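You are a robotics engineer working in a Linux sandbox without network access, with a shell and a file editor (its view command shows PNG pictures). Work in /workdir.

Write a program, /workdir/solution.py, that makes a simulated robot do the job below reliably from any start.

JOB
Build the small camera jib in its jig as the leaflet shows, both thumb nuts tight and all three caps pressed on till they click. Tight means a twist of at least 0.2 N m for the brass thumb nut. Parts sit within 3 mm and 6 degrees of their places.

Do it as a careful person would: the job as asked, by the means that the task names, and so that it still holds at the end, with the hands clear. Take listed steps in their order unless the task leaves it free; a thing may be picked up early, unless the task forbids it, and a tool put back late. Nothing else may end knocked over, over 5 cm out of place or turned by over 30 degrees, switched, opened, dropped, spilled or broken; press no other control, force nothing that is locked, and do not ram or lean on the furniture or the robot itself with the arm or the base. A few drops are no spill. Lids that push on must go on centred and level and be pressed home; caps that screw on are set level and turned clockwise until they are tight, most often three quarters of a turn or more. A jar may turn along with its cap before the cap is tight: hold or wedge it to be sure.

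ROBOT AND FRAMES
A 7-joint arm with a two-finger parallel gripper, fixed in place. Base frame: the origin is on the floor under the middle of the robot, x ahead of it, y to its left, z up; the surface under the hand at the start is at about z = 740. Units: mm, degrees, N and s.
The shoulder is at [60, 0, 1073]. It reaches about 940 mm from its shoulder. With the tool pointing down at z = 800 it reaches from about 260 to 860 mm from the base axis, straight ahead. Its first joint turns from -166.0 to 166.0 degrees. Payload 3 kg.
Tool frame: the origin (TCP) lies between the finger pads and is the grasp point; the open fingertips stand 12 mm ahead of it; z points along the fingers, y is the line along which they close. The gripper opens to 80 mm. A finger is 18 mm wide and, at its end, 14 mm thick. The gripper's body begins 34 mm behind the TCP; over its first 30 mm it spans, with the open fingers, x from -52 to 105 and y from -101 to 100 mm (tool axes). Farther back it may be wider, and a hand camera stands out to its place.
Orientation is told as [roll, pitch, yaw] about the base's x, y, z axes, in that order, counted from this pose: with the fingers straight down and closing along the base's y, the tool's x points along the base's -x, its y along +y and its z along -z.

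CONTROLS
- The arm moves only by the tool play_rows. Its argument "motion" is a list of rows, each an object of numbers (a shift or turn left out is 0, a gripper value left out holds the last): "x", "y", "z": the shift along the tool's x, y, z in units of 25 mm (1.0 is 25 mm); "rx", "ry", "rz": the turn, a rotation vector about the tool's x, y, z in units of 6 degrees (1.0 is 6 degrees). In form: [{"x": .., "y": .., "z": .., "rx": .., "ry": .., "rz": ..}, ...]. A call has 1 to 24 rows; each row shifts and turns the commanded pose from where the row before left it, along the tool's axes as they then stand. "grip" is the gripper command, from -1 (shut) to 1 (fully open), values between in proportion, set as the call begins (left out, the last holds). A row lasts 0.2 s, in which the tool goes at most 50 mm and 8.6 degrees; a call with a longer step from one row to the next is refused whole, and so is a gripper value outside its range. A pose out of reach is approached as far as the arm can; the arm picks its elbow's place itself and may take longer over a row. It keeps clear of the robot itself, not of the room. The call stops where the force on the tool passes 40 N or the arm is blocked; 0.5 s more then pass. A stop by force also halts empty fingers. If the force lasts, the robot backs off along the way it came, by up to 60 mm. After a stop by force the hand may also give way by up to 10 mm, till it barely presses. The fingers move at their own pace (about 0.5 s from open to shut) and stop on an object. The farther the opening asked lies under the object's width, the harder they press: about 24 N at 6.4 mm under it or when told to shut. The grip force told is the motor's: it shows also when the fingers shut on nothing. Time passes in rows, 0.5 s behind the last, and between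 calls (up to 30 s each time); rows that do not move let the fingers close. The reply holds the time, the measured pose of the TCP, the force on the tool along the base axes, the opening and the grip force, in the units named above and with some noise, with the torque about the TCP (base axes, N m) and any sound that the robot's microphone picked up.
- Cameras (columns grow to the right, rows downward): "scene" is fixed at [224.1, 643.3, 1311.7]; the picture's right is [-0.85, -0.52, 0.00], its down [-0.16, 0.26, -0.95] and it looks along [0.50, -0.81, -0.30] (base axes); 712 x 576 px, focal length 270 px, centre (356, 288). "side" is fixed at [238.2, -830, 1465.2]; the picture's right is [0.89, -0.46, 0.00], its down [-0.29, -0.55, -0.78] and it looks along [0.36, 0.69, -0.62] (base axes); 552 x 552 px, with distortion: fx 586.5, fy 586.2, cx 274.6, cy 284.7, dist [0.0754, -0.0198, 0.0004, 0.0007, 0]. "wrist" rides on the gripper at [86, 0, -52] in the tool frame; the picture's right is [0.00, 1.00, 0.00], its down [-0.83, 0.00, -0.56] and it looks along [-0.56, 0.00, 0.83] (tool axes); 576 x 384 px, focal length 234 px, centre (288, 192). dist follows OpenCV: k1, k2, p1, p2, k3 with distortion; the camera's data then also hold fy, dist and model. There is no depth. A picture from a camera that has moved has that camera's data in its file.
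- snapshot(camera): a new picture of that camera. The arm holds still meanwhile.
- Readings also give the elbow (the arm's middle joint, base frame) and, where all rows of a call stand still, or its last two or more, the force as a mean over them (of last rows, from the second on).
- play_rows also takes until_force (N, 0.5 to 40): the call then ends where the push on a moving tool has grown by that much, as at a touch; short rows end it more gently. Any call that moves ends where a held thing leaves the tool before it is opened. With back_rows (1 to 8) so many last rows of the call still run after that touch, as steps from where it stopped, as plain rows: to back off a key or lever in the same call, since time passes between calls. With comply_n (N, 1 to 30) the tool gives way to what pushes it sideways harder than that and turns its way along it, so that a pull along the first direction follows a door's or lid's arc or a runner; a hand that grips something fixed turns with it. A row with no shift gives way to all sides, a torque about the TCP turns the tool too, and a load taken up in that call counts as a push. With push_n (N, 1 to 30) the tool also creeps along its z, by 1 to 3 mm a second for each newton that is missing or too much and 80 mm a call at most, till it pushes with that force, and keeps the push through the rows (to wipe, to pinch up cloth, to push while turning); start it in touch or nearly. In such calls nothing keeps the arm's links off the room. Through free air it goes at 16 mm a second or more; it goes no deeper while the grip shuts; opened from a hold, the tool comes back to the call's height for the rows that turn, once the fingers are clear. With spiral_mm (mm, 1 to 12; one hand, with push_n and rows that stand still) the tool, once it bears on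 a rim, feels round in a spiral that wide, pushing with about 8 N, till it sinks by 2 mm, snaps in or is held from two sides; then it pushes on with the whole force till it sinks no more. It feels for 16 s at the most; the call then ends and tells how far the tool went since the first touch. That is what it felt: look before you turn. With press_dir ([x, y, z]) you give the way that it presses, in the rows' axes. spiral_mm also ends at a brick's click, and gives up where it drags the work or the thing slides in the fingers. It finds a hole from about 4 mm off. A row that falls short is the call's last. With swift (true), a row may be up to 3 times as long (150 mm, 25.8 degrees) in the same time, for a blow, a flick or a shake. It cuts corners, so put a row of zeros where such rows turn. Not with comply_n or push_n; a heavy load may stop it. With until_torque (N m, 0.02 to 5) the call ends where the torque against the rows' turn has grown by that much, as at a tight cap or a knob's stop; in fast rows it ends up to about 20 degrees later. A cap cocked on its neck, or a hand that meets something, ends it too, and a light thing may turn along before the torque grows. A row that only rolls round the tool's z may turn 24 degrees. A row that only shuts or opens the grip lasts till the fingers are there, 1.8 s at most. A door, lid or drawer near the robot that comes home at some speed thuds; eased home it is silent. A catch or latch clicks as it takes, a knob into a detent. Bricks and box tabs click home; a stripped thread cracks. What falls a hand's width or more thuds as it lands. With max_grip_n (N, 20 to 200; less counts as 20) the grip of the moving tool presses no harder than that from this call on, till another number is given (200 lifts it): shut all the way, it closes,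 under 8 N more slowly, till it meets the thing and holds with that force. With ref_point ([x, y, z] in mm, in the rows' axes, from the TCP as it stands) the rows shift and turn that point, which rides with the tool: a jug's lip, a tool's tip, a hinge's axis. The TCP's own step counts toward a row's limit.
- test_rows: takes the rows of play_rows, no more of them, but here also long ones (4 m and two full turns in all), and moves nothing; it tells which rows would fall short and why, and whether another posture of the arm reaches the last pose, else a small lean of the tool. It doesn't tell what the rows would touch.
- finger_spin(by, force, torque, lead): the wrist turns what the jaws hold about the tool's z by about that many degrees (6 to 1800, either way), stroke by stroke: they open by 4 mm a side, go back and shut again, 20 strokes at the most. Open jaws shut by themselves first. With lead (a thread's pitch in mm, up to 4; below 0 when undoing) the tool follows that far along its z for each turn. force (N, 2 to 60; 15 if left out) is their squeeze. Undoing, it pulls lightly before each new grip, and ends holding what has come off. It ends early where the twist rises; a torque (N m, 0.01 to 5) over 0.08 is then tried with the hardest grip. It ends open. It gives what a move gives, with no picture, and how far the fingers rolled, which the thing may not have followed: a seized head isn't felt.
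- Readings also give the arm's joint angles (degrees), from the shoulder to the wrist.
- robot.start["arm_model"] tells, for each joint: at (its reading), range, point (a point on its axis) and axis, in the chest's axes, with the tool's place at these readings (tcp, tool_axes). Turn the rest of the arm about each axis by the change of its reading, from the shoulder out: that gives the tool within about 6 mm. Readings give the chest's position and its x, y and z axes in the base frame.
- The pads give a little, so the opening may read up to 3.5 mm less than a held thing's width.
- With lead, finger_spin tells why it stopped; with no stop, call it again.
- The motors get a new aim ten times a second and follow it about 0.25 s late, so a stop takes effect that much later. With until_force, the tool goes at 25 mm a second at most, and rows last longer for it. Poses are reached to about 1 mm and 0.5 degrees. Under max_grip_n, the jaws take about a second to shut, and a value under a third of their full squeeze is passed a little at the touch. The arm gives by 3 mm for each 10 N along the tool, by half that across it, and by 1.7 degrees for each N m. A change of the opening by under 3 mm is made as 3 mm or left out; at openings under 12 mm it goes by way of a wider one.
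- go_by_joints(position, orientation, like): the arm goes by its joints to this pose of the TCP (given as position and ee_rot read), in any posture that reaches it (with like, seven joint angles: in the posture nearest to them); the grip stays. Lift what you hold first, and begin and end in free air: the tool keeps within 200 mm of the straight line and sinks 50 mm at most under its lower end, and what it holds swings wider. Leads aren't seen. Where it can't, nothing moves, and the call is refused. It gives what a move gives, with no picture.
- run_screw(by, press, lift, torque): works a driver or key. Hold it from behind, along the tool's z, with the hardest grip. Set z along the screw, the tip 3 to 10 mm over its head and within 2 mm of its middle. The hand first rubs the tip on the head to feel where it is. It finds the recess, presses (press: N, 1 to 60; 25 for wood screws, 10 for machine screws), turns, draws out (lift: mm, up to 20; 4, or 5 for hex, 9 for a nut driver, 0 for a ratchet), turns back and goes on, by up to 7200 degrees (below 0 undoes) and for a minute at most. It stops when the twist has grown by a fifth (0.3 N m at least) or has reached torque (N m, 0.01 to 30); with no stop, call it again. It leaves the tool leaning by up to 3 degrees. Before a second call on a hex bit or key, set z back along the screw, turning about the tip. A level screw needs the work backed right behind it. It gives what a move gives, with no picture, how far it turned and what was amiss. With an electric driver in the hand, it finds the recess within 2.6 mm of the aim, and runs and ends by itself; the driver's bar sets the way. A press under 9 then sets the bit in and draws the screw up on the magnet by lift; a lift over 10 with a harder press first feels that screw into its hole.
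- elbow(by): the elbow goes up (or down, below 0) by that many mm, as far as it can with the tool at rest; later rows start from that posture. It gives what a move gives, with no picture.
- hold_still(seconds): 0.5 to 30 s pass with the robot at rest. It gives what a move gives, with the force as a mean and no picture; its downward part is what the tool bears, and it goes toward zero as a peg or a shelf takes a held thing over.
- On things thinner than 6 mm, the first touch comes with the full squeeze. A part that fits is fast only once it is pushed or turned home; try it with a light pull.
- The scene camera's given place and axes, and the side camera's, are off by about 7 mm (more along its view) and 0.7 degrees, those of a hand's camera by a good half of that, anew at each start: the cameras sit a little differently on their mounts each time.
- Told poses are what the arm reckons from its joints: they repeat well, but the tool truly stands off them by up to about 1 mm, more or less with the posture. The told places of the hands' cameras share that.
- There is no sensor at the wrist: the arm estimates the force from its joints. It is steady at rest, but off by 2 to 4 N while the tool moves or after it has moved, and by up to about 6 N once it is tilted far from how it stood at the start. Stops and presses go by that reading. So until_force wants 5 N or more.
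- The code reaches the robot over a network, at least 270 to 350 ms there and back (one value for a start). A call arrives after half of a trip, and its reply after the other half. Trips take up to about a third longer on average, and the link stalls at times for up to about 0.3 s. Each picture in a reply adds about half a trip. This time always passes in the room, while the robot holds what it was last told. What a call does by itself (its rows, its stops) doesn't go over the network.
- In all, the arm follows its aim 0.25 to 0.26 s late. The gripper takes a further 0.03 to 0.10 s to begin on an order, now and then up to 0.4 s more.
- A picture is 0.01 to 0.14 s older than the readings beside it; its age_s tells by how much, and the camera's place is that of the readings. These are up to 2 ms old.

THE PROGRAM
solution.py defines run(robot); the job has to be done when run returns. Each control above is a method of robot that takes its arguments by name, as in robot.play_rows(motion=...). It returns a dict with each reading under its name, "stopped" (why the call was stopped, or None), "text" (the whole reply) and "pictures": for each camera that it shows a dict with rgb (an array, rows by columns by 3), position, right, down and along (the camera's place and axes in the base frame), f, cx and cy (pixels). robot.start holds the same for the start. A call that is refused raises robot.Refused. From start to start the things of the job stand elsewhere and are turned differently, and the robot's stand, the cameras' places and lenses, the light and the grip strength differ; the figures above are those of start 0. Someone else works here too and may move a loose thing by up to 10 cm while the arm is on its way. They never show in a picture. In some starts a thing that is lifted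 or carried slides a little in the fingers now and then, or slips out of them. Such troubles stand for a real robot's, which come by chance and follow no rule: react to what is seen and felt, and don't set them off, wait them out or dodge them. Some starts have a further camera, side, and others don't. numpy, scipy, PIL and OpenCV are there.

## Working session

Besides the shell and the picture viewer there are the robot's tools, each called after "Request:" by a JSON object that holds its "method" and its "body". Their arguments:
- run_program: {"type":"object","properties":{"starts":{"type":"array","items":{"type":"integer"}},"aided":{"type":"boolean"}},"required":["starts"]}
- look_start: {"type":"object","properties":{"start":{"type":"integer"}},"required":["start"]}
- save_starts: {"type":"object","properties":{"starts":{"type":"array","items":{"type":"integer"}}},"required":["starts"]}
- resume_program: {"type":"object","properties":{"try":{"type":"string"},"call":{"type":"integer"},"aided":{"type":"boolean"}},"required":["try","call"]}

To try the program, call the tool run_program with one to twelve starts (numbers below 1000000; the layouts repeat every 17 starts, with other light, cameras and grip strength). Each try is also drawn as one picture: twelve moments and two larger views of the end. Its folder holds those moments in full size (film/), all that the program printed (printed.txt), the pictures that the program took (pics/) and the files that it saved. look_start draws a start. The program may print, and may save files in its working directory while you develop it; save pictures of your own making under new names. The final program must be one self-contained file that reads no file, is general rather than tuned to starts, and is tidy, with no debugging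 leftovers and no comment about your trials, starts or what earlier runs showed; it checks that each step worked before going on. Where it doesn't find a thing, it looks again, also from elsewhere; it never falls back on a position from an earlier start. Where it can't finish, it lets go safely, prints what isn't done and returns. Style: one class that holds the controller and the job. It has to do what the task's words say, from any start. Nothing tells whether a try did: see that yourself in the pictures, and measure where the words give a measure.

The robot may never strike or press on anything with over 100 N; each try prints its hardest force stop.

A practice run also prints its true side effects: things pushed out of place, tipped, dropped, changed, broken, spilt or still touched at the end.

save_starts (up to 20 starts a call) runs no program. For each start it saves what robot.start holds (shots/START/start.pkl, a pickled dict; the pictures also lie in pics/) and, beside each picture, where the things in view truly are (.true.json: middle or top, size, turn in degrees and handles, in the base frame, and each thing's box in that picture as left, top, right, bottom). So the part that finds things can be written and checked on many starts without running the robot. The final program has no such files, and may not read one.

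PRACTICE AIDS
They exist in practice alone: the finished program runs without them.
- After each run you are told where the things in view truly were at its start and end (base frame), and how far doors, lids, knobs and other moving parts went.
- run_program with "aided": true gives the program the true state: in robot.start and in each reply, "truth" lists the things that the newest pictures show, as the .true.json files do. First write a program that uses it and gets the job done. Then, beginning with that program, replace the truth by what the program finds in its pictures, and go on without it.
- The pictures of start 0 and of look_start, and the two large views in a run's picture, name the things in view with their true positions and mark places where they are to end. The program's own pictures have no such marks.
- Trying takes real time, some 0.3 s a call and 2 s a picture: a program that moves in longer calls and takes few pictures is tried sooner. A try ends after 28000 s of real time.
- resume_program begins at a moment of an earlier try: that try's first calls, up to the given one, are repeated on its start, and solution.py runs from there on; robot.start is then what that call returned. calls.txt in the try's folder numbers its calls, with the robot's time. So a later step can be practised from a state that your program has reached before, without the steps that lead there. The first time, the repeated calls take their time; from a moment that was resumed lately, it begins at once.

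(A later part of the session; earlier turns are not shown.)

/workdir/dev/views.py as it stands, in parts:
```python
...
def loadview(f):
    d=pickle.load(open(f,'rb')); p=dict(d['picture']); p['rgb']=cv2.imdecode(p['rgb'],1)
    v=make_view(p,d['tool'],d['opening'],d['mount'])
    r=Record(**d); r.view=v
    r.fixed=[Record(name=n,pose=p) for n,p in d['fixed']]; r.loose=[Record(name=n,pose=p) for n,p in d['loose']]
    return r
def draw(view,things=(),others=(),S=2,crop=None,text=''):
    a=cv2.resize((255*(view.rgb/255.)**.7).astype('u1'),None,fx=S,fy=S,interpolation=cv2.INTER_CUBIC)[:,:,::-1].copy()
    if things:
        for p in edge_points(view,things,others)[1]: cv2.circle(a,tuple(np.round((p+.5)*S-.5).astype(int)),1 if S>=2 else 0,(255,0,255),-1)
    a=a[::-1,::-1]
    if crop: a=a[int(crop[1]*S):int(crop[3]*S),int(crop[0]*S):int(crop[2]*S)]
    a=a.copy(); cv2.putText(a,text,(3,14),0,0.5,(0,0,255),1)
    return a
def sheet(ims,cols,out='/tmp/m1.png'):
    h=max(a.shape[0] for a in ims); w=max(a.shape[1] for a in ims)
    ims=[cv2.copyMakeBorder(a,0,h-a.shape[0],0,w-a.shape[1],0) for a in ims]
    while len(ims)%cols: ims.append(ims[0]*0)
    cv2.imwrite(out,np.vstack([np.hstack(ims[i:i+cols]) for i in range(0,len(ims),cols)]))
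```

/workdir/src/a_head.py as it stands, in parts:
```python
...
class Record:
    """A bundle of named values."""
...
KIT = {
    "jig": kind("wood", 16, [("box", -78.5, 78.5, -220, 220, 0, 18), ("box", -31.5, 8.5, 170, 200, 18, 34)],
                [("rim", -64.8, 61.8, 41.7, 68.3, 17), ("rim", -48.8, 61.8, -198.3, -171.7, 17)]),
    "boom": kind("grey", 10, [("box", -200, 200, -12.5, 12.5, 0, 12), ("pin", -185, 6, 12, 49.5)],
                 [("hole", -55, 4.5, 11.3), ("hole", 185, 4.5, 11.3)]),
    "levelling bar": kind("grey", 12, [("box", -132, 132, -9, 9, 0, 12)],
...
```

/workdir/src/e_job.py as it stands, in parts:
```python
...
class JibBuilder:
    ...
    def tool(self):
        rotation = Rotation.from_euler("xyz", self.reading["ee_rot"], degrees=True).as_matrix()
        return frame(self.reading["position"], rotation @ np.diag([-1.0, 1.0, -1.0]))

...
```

```bash
cd /workdir && python3 - <<'E'
import sys; sys.path.insert(0,'dev')
from views import *
ims=[]
for run in ('011_start7','011_start3'):
  for f in sorted(glob.glob(f'runs/{run}/view_*.pkl')):
    r=loadview(f)
    if r.held:
        t=Record(name=r.held,pose=r.tool@r.in_hand)
        if KIT[r.held].round: ims.append(draw(r.view,[t],S=3,crop=(225,50,350,170),text=f[-7:-4]))
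        else: ims.append(draw(r.view,[t],S=1.25,crop=(138,0,438,288),text=f[-7:-4]))
sheet(ims,5)
E
```

```text
(no output)
```

View /tmp/m1.png

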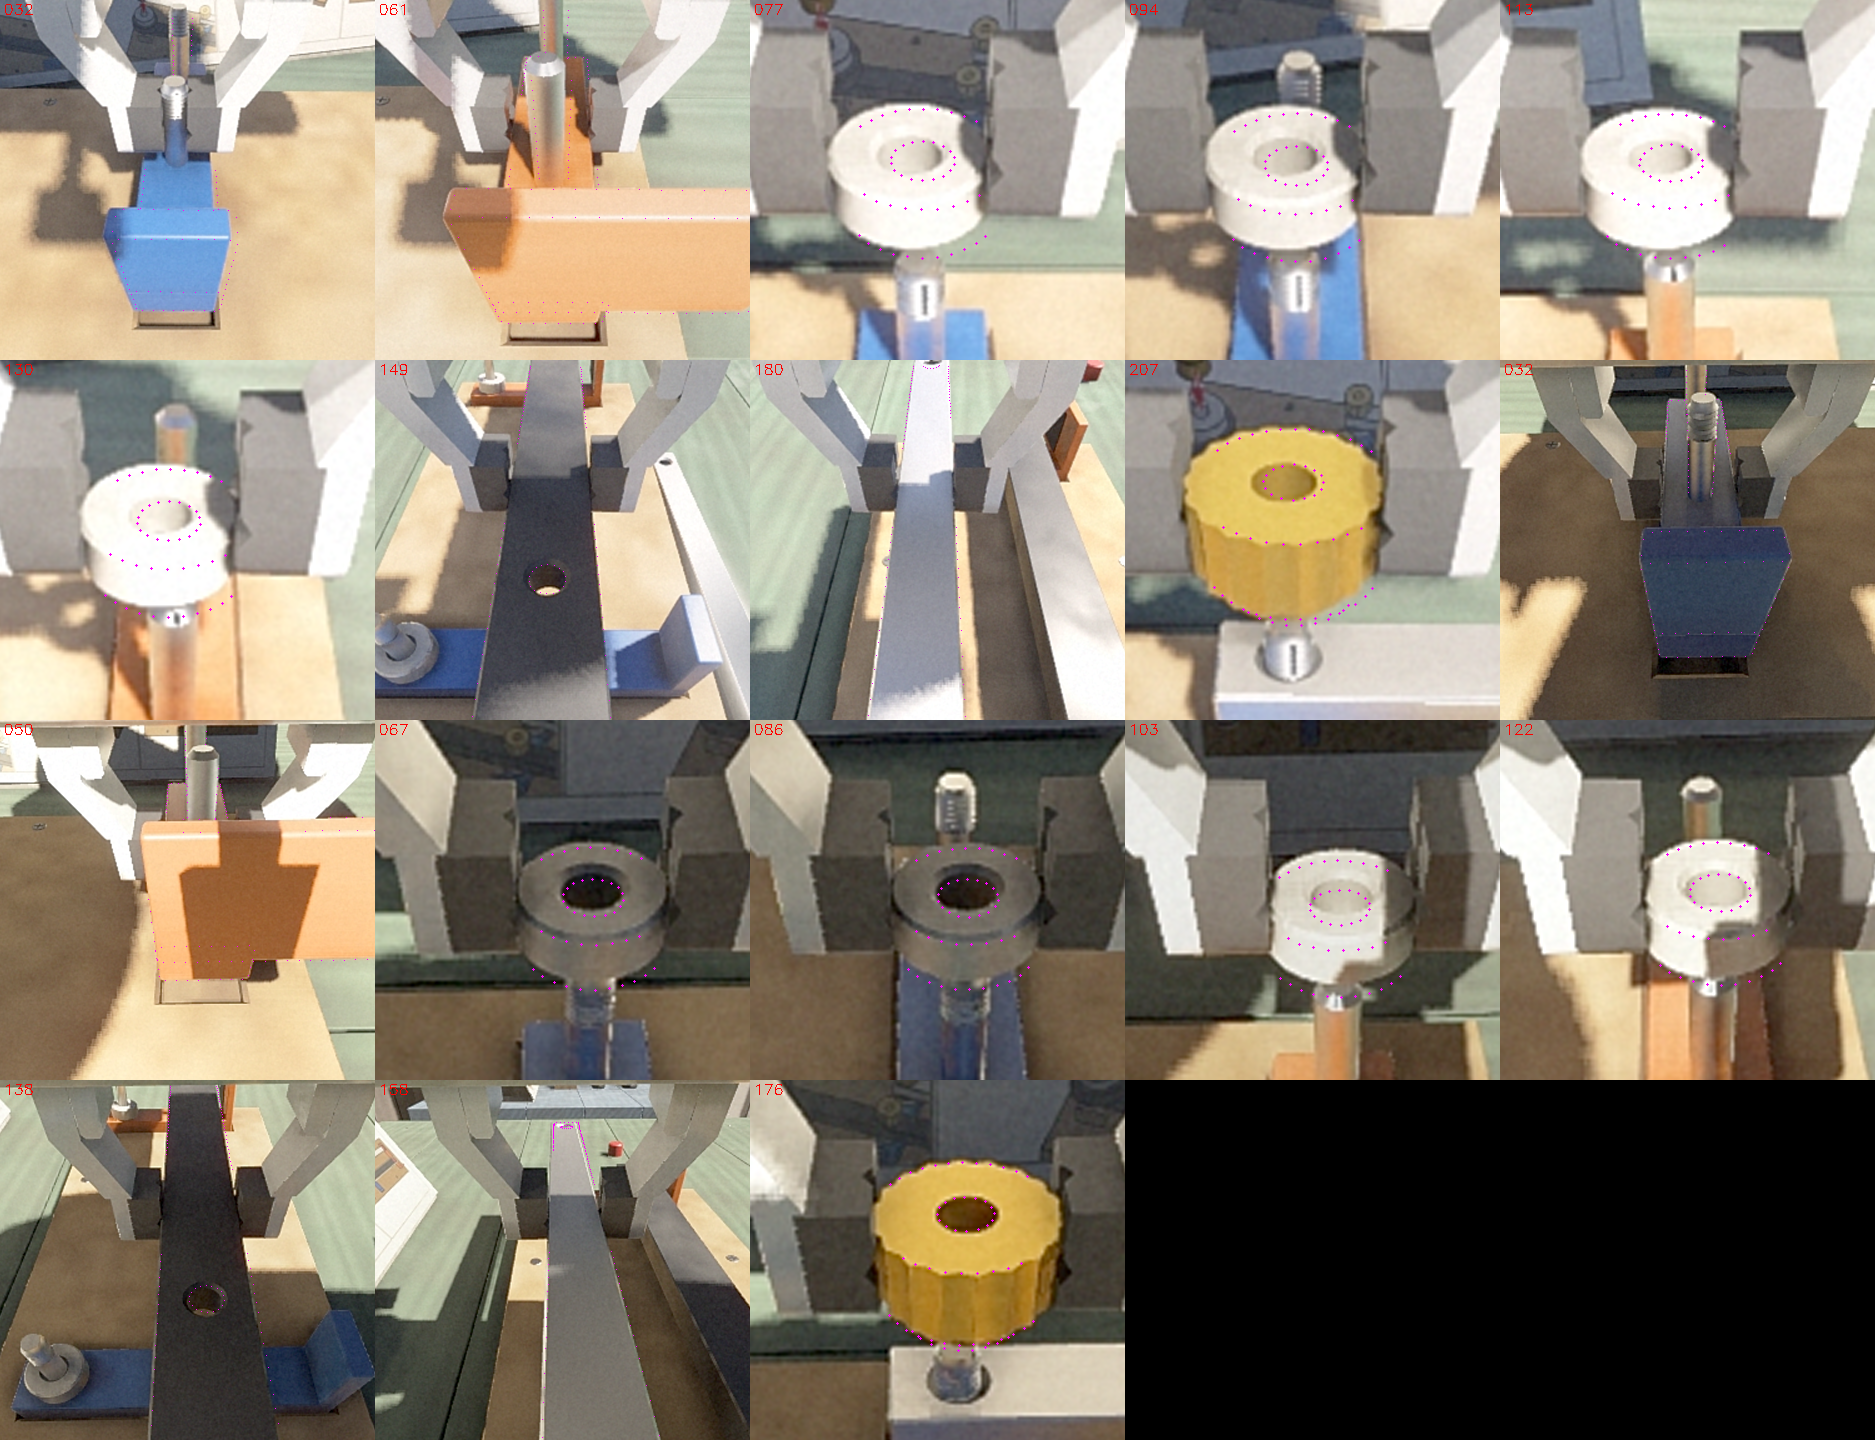

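```bash
cd /workdir && ls && ls src dev && wc -l src/*.py && cat src/a_head.py src/b_geo.py
```

```text
dev
pics
runs
shots
solution.py
src
start0
dev:
base.py
build.sh
geo.py
meas.py
mont.py
off.py
truth.py
views.py

src:
a_head.py
b_geo.py
c_vis.py
d_hand.py
e_job.py
y_dev.py
   56 src/a_head.py
  143 src/b_geo.py
  330 src/c_vis.py
   99 src/d_hand.py
  382 src/e_job.py
   38 src/y_dev.py
 1048 total
"""Builds the small camera jib in its jig, guided by the wrist camera and by touch.

Lengths are mm, angles degrees, forces N. A pose is a 4 x 4 matrix; a part's own
frame stands in the middle of its foot, with x along its length.
"""
import itertools

import cv2
import numpy as np
from scipy.ndimage import gaussian_filter1d
from scipy.spatial import ConvexHull
from scipy.spatial.transform import Rotation

TABLE = 740.0


class Record:
    """A bundle of named values."""

    def __init__(self, **values):
        vars(self).update(values)


# ---------------------------------------------------------------- the kit
# Solids are ("box", x0, x1, y0, y1, z0, z1), or ("disc" | "pin", x, radius, z0, z1).
# Marks are further edges: ("hole", x, radius, z) or ("rim", x0, x1, y0, y1, z).


def kind(colour, level, solids, marks=(), count=1):
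    """level is the height at which the part's colour patch lies around its middle."""
    first = solids[0]
    is_round = first[0] == "disc"
    half = (first[2], first[2]) if is_round else (first[2], first[4])
    return Record(colour=colour, level=level, solids=solids, marks=marks, count=count,
                  round=is_round, half=half, height=first[-1])


KIT = {
    "jig": kind("wood", 16, [("box", -78.5, 78.5, -220, 220, 0, 18), ("box", -31.5, 8.5, 170, 200, 18, 34)],
                [("rim", -64.8, 61.8, 41.7, 68.3, 17), ("rim", -48.8, 61.8, -198.3, -171.7, 17)]),
    "boom": kind("grey", 10, [("box", -200, 200, -12.5, 12.5, 0, 12), ("pin", -185, 6, 12, 49.5)],
                 [("hole", -55, 4.5, 11.3), ("hole", 185, 4.5, 11.3)]),
    "levelling bar": kind("grey", 12, [("box", -132, 132, -9, 9, 0, 12)],
                          [("hole", -120, 4.5, 11.3), ("hole", 120, 4.5, 11.3)]),
    "mast bracket": kind("blue", 9, [("box", -62, 62, -12.5, 12.5, 0, 14), ("box", -62, -54.5, -12.5, 12.5, 14, 39),
                                     ("pin", -10, 4, 14, 42), ("pin", 45, 4, 14, 42)]),
    "camera bracket": kind("orange", 9, [("box", -54, 54, -12.5, 12.5, 0, 14), ("box", -54, -49, -44.5, 12.5, 8, 43),
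                                         ("pin", -18, 4, 14, 45), ("pin", 37, 4, 14, 45)]),
    "large counterweight": kind("grey", 10, [("disc", 0, 28, 0, 14)], [("hole", 0, 6.4, 13.3)]),
    "small counterweight": kind("grey", 11, [("disc", 0, 22, 0, 12)], [("hole", 0, 6.4, 11.3)]),
    "post cap": kind("yellow", 9, [("disc", 0, 14, 0, 16.8)]),
    "thumb nut": kind("yellow", 9, [("disc", 0, 12.7, 4, 16), ("disc", 0, 9.5, 0, 4)], [("hole", 0, 3.9, 16)], count=2),
    "pin cap": kind("red", 7, [("disc", 0, 10, 0, 14.5)], count=2),
    "spacer": kind("grey", 5, [("disc", 0, 11, 0, 8)], [("hole", 0, 4.3, 7.3)], count=4),
}
LEAFLET = Record(half=(15.0, 212.0), depth=192.0, height=262.0, lean=30.0)


# ---------------------------------------------------------------- geometry

def turn(axis, degrees):
    return Rotation.from_euler(axis, degrees, degrees=True).as_matrix()


def frame(position, rotation=np.eye(3)):
    pose = np.eye(4)
    pose[:3, :3], pose[:3, 3] = rotation, position
    return pose


def flat(x, y, z, yaw=0.0):
    return frame((x, y, z), turn("z", yaw))


def inverse(pose):
    return frame(-pose[:3, :3].T @ pose[:3, 3], pose[:3, :3].T)


def carry(pose, points):
    return np.asarray(points, float) @ pose[:3, :3].T + pose[:3, 3]


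def heading(pose):
    return np.degrees(np.arctan2(pose[1, 0], pose[0, 0]))


def slant(pose):
    return np.degrees(np.arccos(np.clip(pose[2, 2], -1, 1)))


def wrap(degrees):
    return (degrees + 180.0) % 360.0 - 180.0


def apart(a, b):
    """Distance of two poses, seen from above."""
    return np.linalg.norm(a[:2, 3] - b[:2, 3])


def corners(box):
    return np.array(list(itertools.product(box[0:2], box[2:4], box[4:6])), float)


def line(a, b, step):
    a, b = np.array(a, float), np.array(b, float)
    length = np.linalg.norm(b - a)
    count = max(2, int(length / step))
    return a + np.outer((np.arange(count) + 0.5) / count, b - a), np.tile((b - a) / length, (count, 1))


def circle(x, radius, z, step):
    angle = np.linspace(0, 2 * np.pi, max(16, int(2 * np.pi * radius / step)), endpoint=False)
    cos, sin = np.cos(angle), np.sin(angle)
    return np.c_[x + radius * cos, radius * sin, z + 0 * cos], np.c_[-sin, cos, 0 * cos]


def rectangle(x0, x1, y0, y1, z, step):
    ends = [(x0, y0, z), (x1, y0, z), (x1, y1, z), (x0, y1, z)]
    return [line(ends[i - 1], ends[i], step) for i in range(4)]


def edges(name, eye):
    """Points and directions of a part's edges as they show from eye, in its own frame."""
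    shape = KIT[name]
    step = 2.0 if shape.round else 5.0 if name == "jig" else 3.0
    found = []
    for form, *size in list(shape.solids) + list(shape.marks):
        if form == "box":
            found += rectangle(*size[:4], size[5], step)
            if size[4] < shape.height:
                found += rectangle(*size[:4], size[4], step)
            found += [line((x, y, size[4]), (x, y, size[5]), step) for x in size[:2] for y in size[2:4]]
        elif form == "rim":
            found += rectangle(*size, 2.5)
        elif form == "hole":
            found.append(circle(*size, 1.5))
        else:
            x, radius, z0, z1 = size
            if form == "disc":
                found += [circle(x, radius, z0, step), circle(x, radius, z1, step)]
            way = eye[:2] - (x, 0)
            spread = np.arccos(min(1.0, radius / (np.linalg.norm(way) + 1e-9)))
            for angle in np.arctan2(way[1], way[0]) + np.array([-spread, spread]):
                side = (x + radius * np.cos(angle), radius * np.sin(angle))
                found.append(line((*side, z0), (*side, z1 - 2 * (form == "pin")), 2.0))
    return np.vstack([f[0] for f in found]), np.vstack([f[1] for f in found])


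def hidden(name, points, eye):
    """Which of the points the part's solids hide from eye, all in its own frame."""
    points = points + (0, 0, 1.0) * ((points[:, 2:] < KIT[name].height) & (points[:, 2:] > KIT[name].height - 1.05))
    ray = eye - points
    ray[np.abs(ray) < 1e-6] = 1e-6
    blocked = np.zeros(len(points), bool)
    for form, *size in KIT[name].solids:
        if form == "box":
            a, b = (np.add(size[0::2], 0.2) - points) / ray, (np.add(size[1::2], -0.2) - points) / ray
            enter, leave = np.minimum(a, b).max(1), np.maximum(a, b).min(1)
        else:
            x, radius, z0, z1 = size
            off = points[:, :2] - (x, 0)
            square = (ray[:, :2] ** 2).sum(1)
            middle = -(off * ray[:, :2]).sum(1) / square
            chord = np.sqrt(np.maximum(middle ** 2 - ((off ** 2).sum(1) - (radius - 0.2) ** 2) / square, 0))
            a, b = (z0 + 0.2 - points[:, 2]) / ray[:, 2], (z1 - 0.2 - points[:, 2]) / ray[:, 2]
            enter, leave = np.maximum(middle - chord, np.minimum(a, b)), np.minimum(middle + chord, np.maximum(a, b))
        blocked |= (leave > enter) & (leave > 0) & (enter < 1)
    return blocked


def skins(name):
    """For each solid of a thing, points that cover it, in its own frame."""
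    if name == "leaflet":
        front, side = -LEAFLET.half[0], LEAFLET.half[1]
        return [np.vstack([edge[0] for z in np.arange(0, LEAFLET.height, 9.0) for edge in rectangle(
            front + z * np.tan(np.radians(LEAFLET.lean)), front + LEAFLET.depth, -side, side, z, 14.0)])]
    clouds = []
    for form, *size in KIT[name].solids:
        if form == "box":
            step = 8.0 if size[3] - size[2] > 100 else 5.0
            axes = [np.linspace(a, b, int((b - a) / step) + 2) for a, b in zip(size[0::2], size[1::2])]
            grid = np.array(list(itertools.product(*axes)))
            clouds.append(grid[(grid[:, 2] == size[5]) | np.isin(grid[:, 0], size[:2]) | np.isin(grid[:, 1], size[2:4])])
        else:
            x, radius, z0, z1 = size
            rings = [circle(x, radius, z, 4.0)[0] for z in np.linspace(z0, z1, int((z1 - z0) / 8) + 2)]
            clouds.append(np.vstack(rings + [circle(x, radius / 2, z1, 6.0)[0]]))
    return clouds


SKINS = {name: skins(name) for name in [*KIT, "leaflet"]}
HULLS = {name: [cloud[ConvexHull(cloud).vertices] for cloud in clouds] for name, clouds in SKINS.items()}


def finger_boxes(opening):
    """The fingers as boxes (x0, x1, y0, y1, z0, z1) in the tool's frame."""
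    h = opening / 2
    steps = [(9, h, h + 14, -9, 12), (9.5, h + 2, h + 19, -17, -9), (10.5, h + 5, h + 27, -34, -17)]
    return [(-x, x, *sorted((side * y0, side * y1)), z0, z1) for x, y0, y1, z0, z1 in steps for side in (1, -1)]
```

```bash
cd /workdir && cat src/c_vis.py
```

```text
# ---------------------------------------------------------------- seeing

def hues(rgb):
    """Two colour measures: tint hardly changes from sun to shade, warmth does."""
    log = np.log(rgb + 8.0)
    red, blue = log[..., 0] - log[..., 1], log[..., 2] - log[..., 1]
    return 0.86 * red + 0.51 * blue, 0.51 * red - 0.86 * blue


def ramp(value, zero, one):
    return np.clip((value - zero) / (one - zero), 0, 1).astype(np.float32)


def table_hue(views):
    """Tint and warmth of the green table top where the sun is on it."""
    tint = np.concatenate([view.tint[::3, ::3].ravel() for view in views])
    warmth = np.concatenate([view.warmth[::3, ::3].ravel() for view in views])
    green = (tint < -0.07) & (tint > -0.3) & (np.abs(warmth) < 0.35)
    return float(np.median(tint[green])), float(np.percentile(warmth[green], 80))


def likeness(view, colour, table):
    """How much each pixel looks like the colour, from 0 to 1."""
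    tint, warmth = view.tint - table[0], view.warmth - table[1]
    if colour == "grey":
        return ramp(tint, 0.05, 0.11) * ramp(warmth, 0.14, 0.06) * ramp(warmth, -0.6, -0.45) * ramp(tint, 0.5, 0.4)
    if colour == "wood":
        return ramp(tint, 0.03, 0.07) * ramp(warmth, -0.04, 0.03) * ramp(warmth, 0.7, 0.55)
    if colour == "orange":
        return ramp(tint, 0.08, 0.14) * ramp(warmth, 0.18, 0.28) * ramp(warmth - tint, -0.1, 0.0)
    if colour == "red":
        return ramp(tint, 0.24, 0.34) * ramp(tint - warmth, 0.0, 0.1) * ramp(warmth, -0.1, 0.0)
    if colour == "yellow":
        return ramp(warmth, 0.06, 0.15) * ramp(tint - 0.1 * warmth, 0.09, 0.04)
    if colour == "blue":
        return ramp(warmth, -0.33, -0.45)
    return ramp(tint, 0.1, 0.05) * ramp(warmth, 0.12, 0.06) * ramp(warmth, -0.5, -0.4)


def make_view(picture, tool, opening, mount):
    """A wrist picture; mount is how the camera truly sits on its told pose."""
    axes = np.array([picture["right"], picture["down"], picture["along"]], float).T
    told = frame(picture["position"], Rotation.from_matrix(axes).as_matrix())
    rgb = np.asarray(picture["rgb"], np.float32)
    tint, warmth = hues(cv2.GaussianBlur(rgb, (0, 0), 0.9))
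    view = Record(told=told, pose=told @ mount, f=picture["f"], rgb=rgb, tint=tint, warmth=warmth, tool=tool,
                  centre=np.array([picture["cx"], picture["cy"]]) - 0.5)
    fingers = covered(view, [carry(tool, corners(box)) for box in finger_boxes(opening)])
    spare = 25 if np.allclose(mount, np.eye(4)) else 7
    view.clear = 1 - cv2.dilate(fingers, np.ones((spare, spare), np.uint8))
    return view


def project(view, points):
    """Pixels of the points, and the points in the camera's frame."""
    local = carry(inverse(view.pose), points)
    return view.centre + view.f * local[..., :2] / np.maximum(local[..., 2:], 1.0), local


def covered(view, clouds):
    """Mask of the pixels that the hulls of the point clouds cover."""
    mask = np.zeros(view.rgb.shape[:2], np.uint8)
    for cloud in clouds:
        pixels, local = project(view, cloud)
        pixels = pixels[local[:, 2] > 20]
        if len(pixels) > 2:
            cv2.fillConvexPoly(mask, cv2.convexHull(pixels.round().astype(np.int32)), 1)
    return mask


def sample(image, pixels):
    return cv2.remap(image, pixels.astype(np.float32), None, cv2.INTER_LINEAR)


def plan_view(views, colour, table, grid, known):
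    """Evidence on a level grid: for the colour, for bare table, and for the place being seen."""
    total = np.zeros(grid.shape[:2] + (3,), np.float32)
    seen = np.zeros(grid.shape[:2], np.float32)
    for view in views:
        free = view.clear * (1 - covered(view, [carry(t.pose, hull) for t in known for hull in HULLS[t.name]]))
        layers = np.dstack([likeness(view, colour, table), likeness(view, "table", table), np.ones_like(view.tint)])
        pixels, local = project(view, grid)
        found = sample(layers * free[..., None], pixels) * (local[..., 2:] > 30)
        total += found * (250 / np.linalg.norm(local, axis=2, keepdims=True)) ** 6
        seen = np.maximum(seen, found[..., 2])
    total /= total[..., 2:] + 1e-9
    return total[..., 0], total[..., 1], seen.astype(np.float32)


def stencils(name, rotation, cell, eye):
    """Masks of a thing's outline as eye casts it on the grid, of the band about it and of its surroundings."""
    if name == "leaflet":
        solids = [corners((-LEAFLET.half[0], LEAFLET.half[0], -LEAFLET.half[1], LEAFLET.half[1], 0, 0))]
    else:
        solids = [hull - (0, 0, KIT[name].level) for hull, solid in zip(HULLS[name], KIT[name].solids) if solid[0] != "pin"]
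    solids = [hull @ rotation.T for hull in solids]
    shadows = [eye[:2] + (hull[:, :2] - eye[:2]) * eye[2] / (eye[2] - hull[:, 2:]) for hull in solids]
    reach, fine = int((np.abs(np.vstack(shadows)).max() + 22) / cell), 3
    mask = np.zeros((fine * (2 * reach + 1),) * 2, np.uint8)
    for shadow in shadows:
        cv2.fillConvexPoly(mask, cv2.convexHull((((shadow / cell + reach) * fine + 1) * 16).astype(np.int32)), 1, shift=4)
    outside = cv2.distanceTransform(1 - mask, cv2.DIST_L2, 3) * cell / fine
    width = 16 if name in ("jig", "leaflet") else 7
    masks = [mask, (outside > 0) & (outside < width), (outside > 3) & (outside < 20)]
    if name == "leaflet":
        x, y = np.mgrid[:len(mask), :len(mask)][::-1] - len(mask) / 2
        masks[1:] = [one & (x * rotation[0, 0] + y * rotation[1, 0] < 0) for one in masks[1:]]
    masks = [cv2.resize(one.astype(np.float32), (2 * reach + 1,) * 2, interpolation=cv2.INTER_AREA) for one in masks]
    return [one / one.sum() for one in masks]


def search(name, views, table, middle, radius, known, yaws=None, most=1):
    """Places within radius of middle (and at its height) where the thing's colour and outline show, best first."""
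    shape = Record(colour="grey", level=4, round=False, half=LEAFLET.half) if name == "leaflet" else KIT[name]
    cell = 4.0 if name in ("leaflet", "jig") else 1.5 if shape.round else 2.5
    span = int((radius + max(shape.half) + 45) / cell)
    y, x = np.mgrid[-span:span + 1, -span:span + 1] * cell
    centre = np.add(middle, (0, 0, shape.level))
    grid = centre + np.dstack([x, y, 0 * x])
    eye = views[0].pose[:3, 3] - centre if len(views) == 1 else np.array([0, 0, 1e6])
    colour, bare, seen = plan_view(views, shape.colour, table, grid, known)

    def mean(layer, stencil):
        return cv2.filter2D(layer, -1, stencil, borderType=cv2.BORDER_CONSTANT)

    def rate(yaw):
        inside, band, wide = stencils(name, turn("z", yaw), cell, eye)
        fill = mean(colour * seen + 0.3 * (1 - seen), inside)
        spill = mean(colour * seen + 0.1 * (1 - seen), band)
        setting = ramp(mean(bare * seen + 0.3 * (1 - seen), wide), 0.1, 0.3) if middle[2] < TABLE + 5 else 1
        return (fill - spill) * setting * (np.hypot(x, y) < radius)

    step = min(6.0, np.degrees(1.1 * min(shape.half) / max(shape.half)))
    yaws = [0.0] if shape.round else np.arange(*(yaws or (-90, 90)), step)
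    rates = np.array([rate(yaw) for yaw in yaws])
    best, found = rates.max(0), []
    while len(found) < most and best.max() > 0.3:
        at = np.unravel_index(best.argmax(), best.shape)
        yaw, score = yaws[rates[:, at[0], at[1]].argmax()], best[at]
        best = best * (np.hypot(x - x[at], y - y[at]) > 1.5 * max(shape.half))
        if not shape.round and len(found) == 0:
            fine = yaw + np.linspace(-0.6, 0.6, 7) * step
            finer = np.array([rate(one) for one in fine])
            index, *at = np.unravel_index(finer.argmax(), finer.shape)
            yaw, at, score = fine[index], tuple(at), finer.max()
        found.append(Record(name=name, pose=flat(*grid[at][:2], middle[2], yaw), score=float(score)))
    return found


def edge_points(view, things, others=()):
    """The things' edges that the view can show: points, pixels, normals in the picture."""
    eye = view.pose[:3, 3]
    points, ways = [], []
    for thing in things:
        own, way = edges(thing.name, carry(inverse(thing.pose), eye))
        points.append(carry(thing.pose, own))
        ways.append(way @ thing.pose[:3, :3].T)
    points, ways = np.vstack(points), np.vstack(ways)
    pixels, local = project(view, points)
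    run = project(view, points + ways)[0] - pixels
    keep = (local[:, 2] > 25) & (pixels > 4).all(1) & (pixels < np.array(view.rgb.shape[1::-1]) - 5).all(1)
    keep &= np.linalg.norm(run, axis=1) > 0.12
    keep[keep] = view.clear[pixels[keep, 1].astype(int), pixels[keep, 0].astype(int)] > 0
    for thing in [*things, *others]:
        if thing.name in KIT and keep.any():
            back = inverse(thing.pose)
            keep[keep] = ~hidden(thing.name, carry(back, points[keep]), carry(back, eye))
    run = run[keep] / np.linalg.norm(run[keep], axis=1, keepdims=True)
    return points[keep], pixels[keep], np.c_[run[:, 1], -run[:, 0]]


def edge_profiles(view, pixels, normals, reach):
    """Across each edge point, in quarter pixels: offsets, the colour's slope, and how like an edge that is."""
    offsets = np.arange(-reach - 3, reach + 3.01, 0.25)
    across = pixels[:, None] + offsets[:, None] * normals[:, None]
    along = np.c_[-normals[:, 1], normals[:, 0]][:, None]
    colour = sum(sample(view.rgb, across + k * along) for k in (-1.2, 0, 1.2)) / 3
    slope = 4 * np.linalg.norm(gaussian_filter1d(colour, 2.8, axis=1, order=1), axis=2)
    tint, warmth = (4 * np.abs(gaussian_filter1d(hue, 4.0, axis=1, order=1)) for hue in hues(colour))
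    contrast = np.maximum(slope - 1.0, 0) / (0.06 * colour.mean(2) + 2.0)
    strength = contrast / (1 + contrast) * (0.55 + 0.45 * ramp(tint / 0.035 + warmth / 0.15, 0.3, 1))
    return offsets, slope, strength


def nearest_edges(view, pixels, normals, reach):
    """Offsets to the best edge within reach of each point, and its strength (0 for none)."""
    offsets, slope, strength = edge_profiles(view, pixels, normals, reach)
    peak = (slope >= np.roll(slope, 1, 1)) & (slope > np.roll(slope, -1, 1)) & (np.abs(offsets) <= reach)
    rows, at = np.arange(len(pixels)), (peak * strength * np.exp(-(offsets / reach) ** 2)).argmax(1)
    left, top, right = slope[rows, at - 1], slope[rows, at], slope[rows, (at + 1) % len(offsets)]
    shift = np.clip(0.125 * (left - right) / np.minimum(left - 2 * top + right, -1e-6), -0.25, 0.25)
    return offsets[at] + shift, (peak * strength)[rows, at]


def slopes(view, points, normals, pivot):
    """Pixels across the edges per mm and degree that the points move in pivot's frame."""
    local = project(view, points)[1]
    pull = np.c_[normals, -(normals * local[:, :2]).sum(1) / local[:, 2]] * (view.f / local[:, 2:])
    pull = pull @ view.pose[:3, :3].T @ pivot[:3, :3]
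    return np.c_[pull, np.radians(np.cross(carry(inverse(pivot), points), pull))]


def nudge(change):
    return frame(change[:3], Rotation.from_rotvec(change[3:], degrees=True).as_matrix())


def moved(things, motion):
    return [Record(name=thing.name, pose=motion @ thing.pose) for thing in things]


def fit(view, things, pivot, spread, hunt=(0,) * 6, others=(), focus=np.inf):
    """Moves the things as one until their edges lie on the picture's.

    spread is how far they may be off along and about pivot's axes, hunt how far to try
    them out first; edges farther than focus from the pivot count less. Gives the motion
    (base frame), its six values, and the share of the edges that was found.
    """
    change = np.zeros(6)
    points, pixels, normals = edge_points(view, things, others)
    if len(points) < 12:
        return Record(motion=np.eye(4), change=change, share=0.0)
    if any(hunt):
        rate = slopes(view, points, normals, pivot)
        speed = np.sqrt((rate ** 2).mean(0))
        axes = [np.linspace(-far, far, 2 * min(7, int(np.ceil(far * speed[i] / 0.9))) + 1) for i, far in enumerate(hunt)]
        tries = np.array(list(itertools.product(*axes)))
        some = slice(None, None, 1 + len(points) // 300)
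        shifts = rate[some] @ tries.T
        offsets, _, strength = edge_profiles(view, pixels[some], normals[some], int(min(40, np.abs(shifts).max())))
        index = np.clip(((shifts - offsets[0]) * 4).round().astype(int), 0, len(offsets) - 1)
        doubt = 0.01 * ((tries / np.maximum(hunt, 1e-9)) ** 2).sum(1)
        change = tries[(np.take_along_axis(strength, index, 1).mean(0) - doubt).argmax()]
    for reach in (3.0, 2.0, 1.5, 1.5):
        motion = pivot @ nudge(change) @ inverse(pivot)
        points, pixels, normals = edge_points(view, moved(things, motion), others)
        if len(points) < 12:
            return Record(motion=np.eye(4), change=change, share=0.0)
        miss, strength = nearest_edges(view, pixels, normals, reach)
        rate = slopes(view, points, normals, frame(carry(motion, pivot[:3, 3]), pivot[:3, :3]))
        near = 1 / (1 + (np.linalg.norm(points - pivot[:3, 3], axis=1) / focus) ** 2)
        prior, step = np.diag(1 / np.maximum(spread, 1e-3) ** 2), np.zeros(6)
        for _ in range(4):
            weight = 2 * near * strength / (1 + ((miss - rate @ step) / (0.3 * reach)) ** 2)
            step = np.linalg.solve(rate.T * weight @ rate + prior, rate.T * weight @ miss - prior @ change)
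        change = change + step
    good = (strength > 0.15) & (np.abs(miss - rate @ step) < 0.9)
    return Record(motion=pivot @ nudge(change) @ inverse(pivot), change=change, share=float(near @ good / near.sum()))


def calibrate(views, jig):
    """The camera's true seat on the hand and the jig's pose, from views of the jig from several sides."""
    own, pose, size = np.zeros(6), jig.pose, 12 + 3 * len(views)
    spread = np.r_[3, 3, 5, 0.5, 0.5, 0.5, 50, 50, 0.3, 0.05, 0.05, 10, [0.25] * (size - 12)]
    for far in (12, 6, 3, 1.5, 0):
        matrix, vector, used = np.diag(spread ** -2.0), np.zeros(size), 0
        vector[:6] = -own
        vector[8:11] = TABLE - pose[2, 3], -np.degrees(pose[2, 1]), np.degrees(pose[2, 0])
        vector /= spread ** 2
        for i, view in enumerate(views):
            view.pose = view.told @ nudge(own)
            jig = Record(name="jig", pose=pose)
            alone = fit(view, [jig], pose, (8, 8, 8, 1, 1, 2), (far, far, 0.75 * far, 0, 0, far / 8))
            if alone.share < 0.5:
                continue
            points, pixels, normals = edge_points(view, moved([jig], alone.motion))
            miss, strength = nearest_edges(view, pixels, normals, 1.5)
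            weight = 0.5 * strength / (1 + (miss / 0.5) ** 2)
            points = carry(inverse(alone.motion), points)
            miss = miss + ((pixels - project(view, points)[0]) * normals).sum(1)
            rate = np.zeros((len(points), size))
            rate[:, :6] = -slopes(view, points, normals, view.pose)
            rate[:, 6:12] = slopes(view, points, normals, pose)
            rate[:, 12 + 3 * i:15 + 3 * i] = rate[:, 6:9]
            matrix += rate.T * weight @ rate
            vector += rate.T * weight @ miss
            used += 1
        step = np.linalg.solve(matrix, vector)
        own, pose = own + step[:6], pose @ nudge(step[6:12])
    return Record(mount=nudge(own), pose=flat(*pose[:2, 3], TABLE, heading(pose)), used=used)


def in_sight(view, thing):
    """The share of the thing that lies in the picture and clear of the fingers."""
    pixels, local = project(view, carry(thing.pose, np.vstack(SKINS[thing.name])))
    return float((sample(view.clear.astype(np.float32), pixels[None])[0] * (local[:, 2] > 30)).mean())


def hole_contrast(view, thing, x=0.0):
    """How much the top of the thing at x differs from the ring about that place."""
    height = KIT[thing.name].height
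    middle, ring = (sample(view.rgb, project(view, carry(thing.pose, circle(x, radius, height, 1.0)[0]))[0][None])[0]
                    for radius in (1.8, 7.5))
    return float(np.abs(np.log((middle + 8) / (np.median(ring, axis=0) + 8))).mean())


def confirm(rough, views, table, known, radius):
    """Matches a rough find in the view that shows it best; its score then also tells how well the edges fit."""
    name, shape, place = rough.name, KIT[rough.name], rough.pose[:3, 3]
    view = max(views, key=lambda one: in_sight(one, rough) ** 6 / np.linalg.norm(one.pose[:3, 3] - place) ** 2
               * (one.pose[2, 3] - place[2]) ** 0.5)
    yaws = (-180, 180) if "bracket" in name else (heading(rough.pose) - 7, heading(rough.pose) + 7)
    found = search(name, [view], table, place, radius, known, yaws)
    if not found:
        return Record(name=name, pose=rough.pose, score=0.0)
    thing = found[0]
    if name == "boom":
        ends = [Record(name=name, pose=thing.pose @ flat(0, 0, 0, yaw)) for yaw in (0, 180)]
        thing.pose = max(ends, key=lambda end: sum(
            max(hole_contrast(view, end, mark[1] + off) for off in range(-6, 7, 2)) for mark in shape.marks[:1])).pose
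    slack = (3, 3, 0, 0, 0, 0) if shape.round else (6, 3, 0, 0, 0, 150 / shape.half[0])
    edge = fit(view, [thing], thing.pose, (4, 4, 0, 0, 0, 0 if shape.round else 3), slack, known)
    thing.pose = edge.motion @ thing.pose
    thing.score *= edge.share
    if shape.round and (hole_contrast(view, thing) > 0.17) != bool(shape.marks):
        thing.score *= 0.4
    return thing


def find(name, views, table, middle, radius, known, count=1):
    """Up to count sure finds of a part, best first."""
    spare = 3 if KIT[name].round else 0
    found = [confirm(rough, views, table, known, 60 if "bracket" in name else 20)
             for rough in search(name, views, table, middle, radius, known, most=2 * count - 1 + spare)]
    kept = []
    for thing in sorted(found, key=lambda one: -one.score):
        if thing.score > 0.33 and all(apart(thing.pose, other.pose) > 15 for other in kept):
            kept.append(thing)
    return kept[:count]
```

```bash
cd /workdir && cat src/d_hand.py src/y_dev.py
```

```text
# ---------------------------------------------------------------- the hand

SHOULDER = np.array([60.0, 0.0, 1073.0])
CAMERA = np.array([86.0, 0.0, -52.0])
SIGHT = np.array([-0.563, 0.0, 0.8265])
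HAND_BOXES = [(-20, 20, -102, 102, -64, -34), (-32, 32, -102, 102, -150, -64), (72, 112, -14, 14, -85, -44),
              (-52, -20, -45, 45, -110, -45), (-50, 72, -50, 50, -290, -85)]


def hand(position, yaw, lean=0.0):
    """A tool pose with the fingers down; lean swings their tips away from the camera's side."""
    return frame(position, turn("z", yaw) @ turn("y", -lean) @ np.diag([-1.0, 1.0, -1.0]))


def lifted(pose, by):
    return flat(0, 0, by) @ pose


def bearing(point):
    return np.degrees(np.arctan2(point[1] - SHOULDER[1], point[0] - SHOULDER[0]))


def wrist_yaw(tool):
    """The hand's yaw, counted so that it never passes through the last joint's stop."""
    middle = bearing(tool[:3, 3]) + 45
    return middle + wrap(np.degrees(np.arctan2(-tool[0, 1], tool[1, 1])) - middle)


def in_reach(tool, spare=0.0):
    way = SHOULDER - carry(tool, (0, 0, -207))
    along = way @ tool[:3, 2]
    span = np.hypot(along, np.sqrt(way @ way - along ** 2) - 88)
    return 300 < span < 712 - spare and -100 < wrist_yaw(tool) - bearing(tool[:3, 3]) < 190


def between(start, goal, step, swing):
    """Poses from start (left out) to goal, at most step and swing apart."""
    yaws = wrist_yaw(start), wrist_yaw(goal)
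    first, last = (turn("z", -yaw) @ pose[:3, :3] for yaw, pose in zip(yaws, (start, goal)))
    tilt = Rotation.from_matrix(last @ first.T).as_rotvec()
    angle = np.hypot(yaws[1] - yaws[0], np.degrees(np.linalg.norm(tilt)))
    count = int(np.ceil(max(np.linalg.norm(goal[:3, 3] - start[:3, 3]) / step, angle / swing, 1)))
    return [frame(start[:3, 3] + part * (goal[:3, 3] - start[:3, 3]),
                  turn("z", yaws[0] + part * (yaws[1] - yaws[0])) @ Rotation.from_rotvec(part * tilt).as_matrix() @ first)
            for part in np.arange(1, count + 1) / count]


def row(start, goal):
    step = inverse(start) @ goal
    values = [*step[:3, 3] / 25, *Rotation.from_matrix(step[:3, :3]).as_rotvec(degrees=True) / 6]
    return dict(zip(("x", "y", "z", "rx", "ry", "rz"), map(float, values)))


def cloud(things):
    return np.vstack([carry(thing.pose, skin) for thing in things for skin in SKINS[thing.name]] + [np.zeros((1, 3))])


def gap(solids, pose, points):
    """The least distance between the points and solids that stand in pose's frame."""
    points = carry(inverse(pose), points[((points[:, :2] - pose[:2, 3]) ** 2).sum(1) < 260 ** 2])
    least = 99.0
    for form, *size in solids if len(points) else ():
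        if form == "box":
            out = np.maximum(np.array(size[0::2]) - points, points - size[1::2])
        else:
            out = np.c_[np.hypot(points[:, 0] - size[0], points[:, 1]) - size[1],
                        np.maximum(size[2] - points[:, 2], points[:, 2] - size[3])]
        least = min(least, (np.sqrt((np.maximum(out, 0) ** 2).sum(1)) + np.minimum(out.max(1), 0)).min())
    return least


def room(tool, opening, points):
    """Free space about the hand; the body counts as 1.5 mm larger than it is, and the table is in its way."""
    fingers = [("box", *box) for box in finger_boxes(opening)]
    lowest = min(carry(tool, corners(box))[:, 2].min() for box in HAND_BOXES) - TABLE
    return min(gap(fingers, tool, points), gap([("box", *box) for box in HAND_BOXES], tool, points) - 1.5, lowest - 1.5)


def grip(x, tips, width, cost=0.0, y=0.0, any_yaw=False):
    """Where a part may be held: tips is the fingertips' height over its foot."""
    return Record(x=x, y=y, tips=tips, width=width, cost=cost, any_yaw=any_yaw)


GRIPS = {name: [grip(0, tips, 2 * KIT[name].half[0], any_yaw=True)] for name, tips in (
    ("spacer", 1.8), ("thumb nut", 5.0), ("pin cap", 3.5), ("post cap", 4.0),
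    ("large counterweight", 2.5), ("small counterweight", 2.5))}
GRIPS["boom"] = [grip(-15 + off, 3, 25, abs(off) / 2) for off in (0, -12, 12, -30, 30)]
GRIPS["levelling bar"] = [grip(off, 4.5, 18, abs(off) / 3) for off in (0, -15, 15, -30, 30, -50, 50)]
GRIPS["mast bracket"] = [grip(-8, 8.2, 25), grip(-28, 8.2, 25, 8), grip(-10, 22, 8, 12, any_yaw=True), grip(-58, 22, 25, 25)]
GRIPS["camera bracket"] = [grip(-12, 8.2, 25), grip(-28, 8.2, 25, 8), grip(5, 8.2, 25, 8), grip(-18, 22, 8, 12, any_yaw=True),
                           grip(-51.5, 22, 57, 25, y=-16)]


def holding(pose, hold, yaw, lean):
    """The tool's pose when it has the part in that hold."""
    rise = hold.tips + 12 * np.cos(np.radians(lean)) + 9 * abs(np.sin(np.radians(lean)))
    return hand(carry(pose, (hold.x, hold.y, rise)), yaw, lean)


import pickle
np.set_printoptions(precision=2, suppress=True, linewidth=220)


class Dev:
    calls = 0

    def log(self, *a):
        with open("log.txt", "a") as f:
            print(f"[{self.calls}]", *[round(float(x), 2) if isinstance(x, (float, np.floating)) else x for x in a], file=f)

    def reply(self, b, options, full=False):
        self.calls += 1
        r = b.reading
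        extra = {k: v for k, v in r.items() if k not in ("position", "ee_rot", "ft_force", "torque", "grip_width", "grip_force",
                 "joint angles", "stopped", "text", "time_s", "elbow", "chest position", "chest axes", "pictures", "truth", "mean force")
                 and "joints allow" not in k and "stopped" not in k}
        self.log("    >", options, r["position"], r["ee_rot"], "F", r["ft_force"], "T", r["torque"], "w", r["grip_width"], r["grip_force"],
                 "STOP " + r["stopped"][:90] if r["stopped"] else "", ("EXTRA", extra) if extra else "")
        if full:
            self.log("TEXT", repr(r["text"]))

    def snap(self, b, reply):
        self.calls += 1
        picture = dict(reply["pictures"]["wrist"])
        picture["rgb"] = cv2.imencode(".png", np.asarray(picture["rgb"]))[1]
        self.truth = reply.get("truth")
        pickle.dump(dict(picture=picture, tool=b.tool, opening=b.opening, mount=b.mount, table=b.table, truth=self.truth,
                         held=b.held and b.held.name, in_hand=b.in_hand, fixed=[(t.name, t.pose) for t in b.fixed],
                         loose=[(t.name, t.pose) for t in b.loose if t is not b.held]), open(f"view_{self.calls:03d}.pkl", "wb"))

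    def things(self, things):
        self.log("map", "; ".join(f"{t.name} {t.pose[0, 3]:.0f},{t.pose[1, 3]:.0f} {heading(t.pose):.0f} s{t.score:.2f}" for t in things))


DEV = Dev()
```

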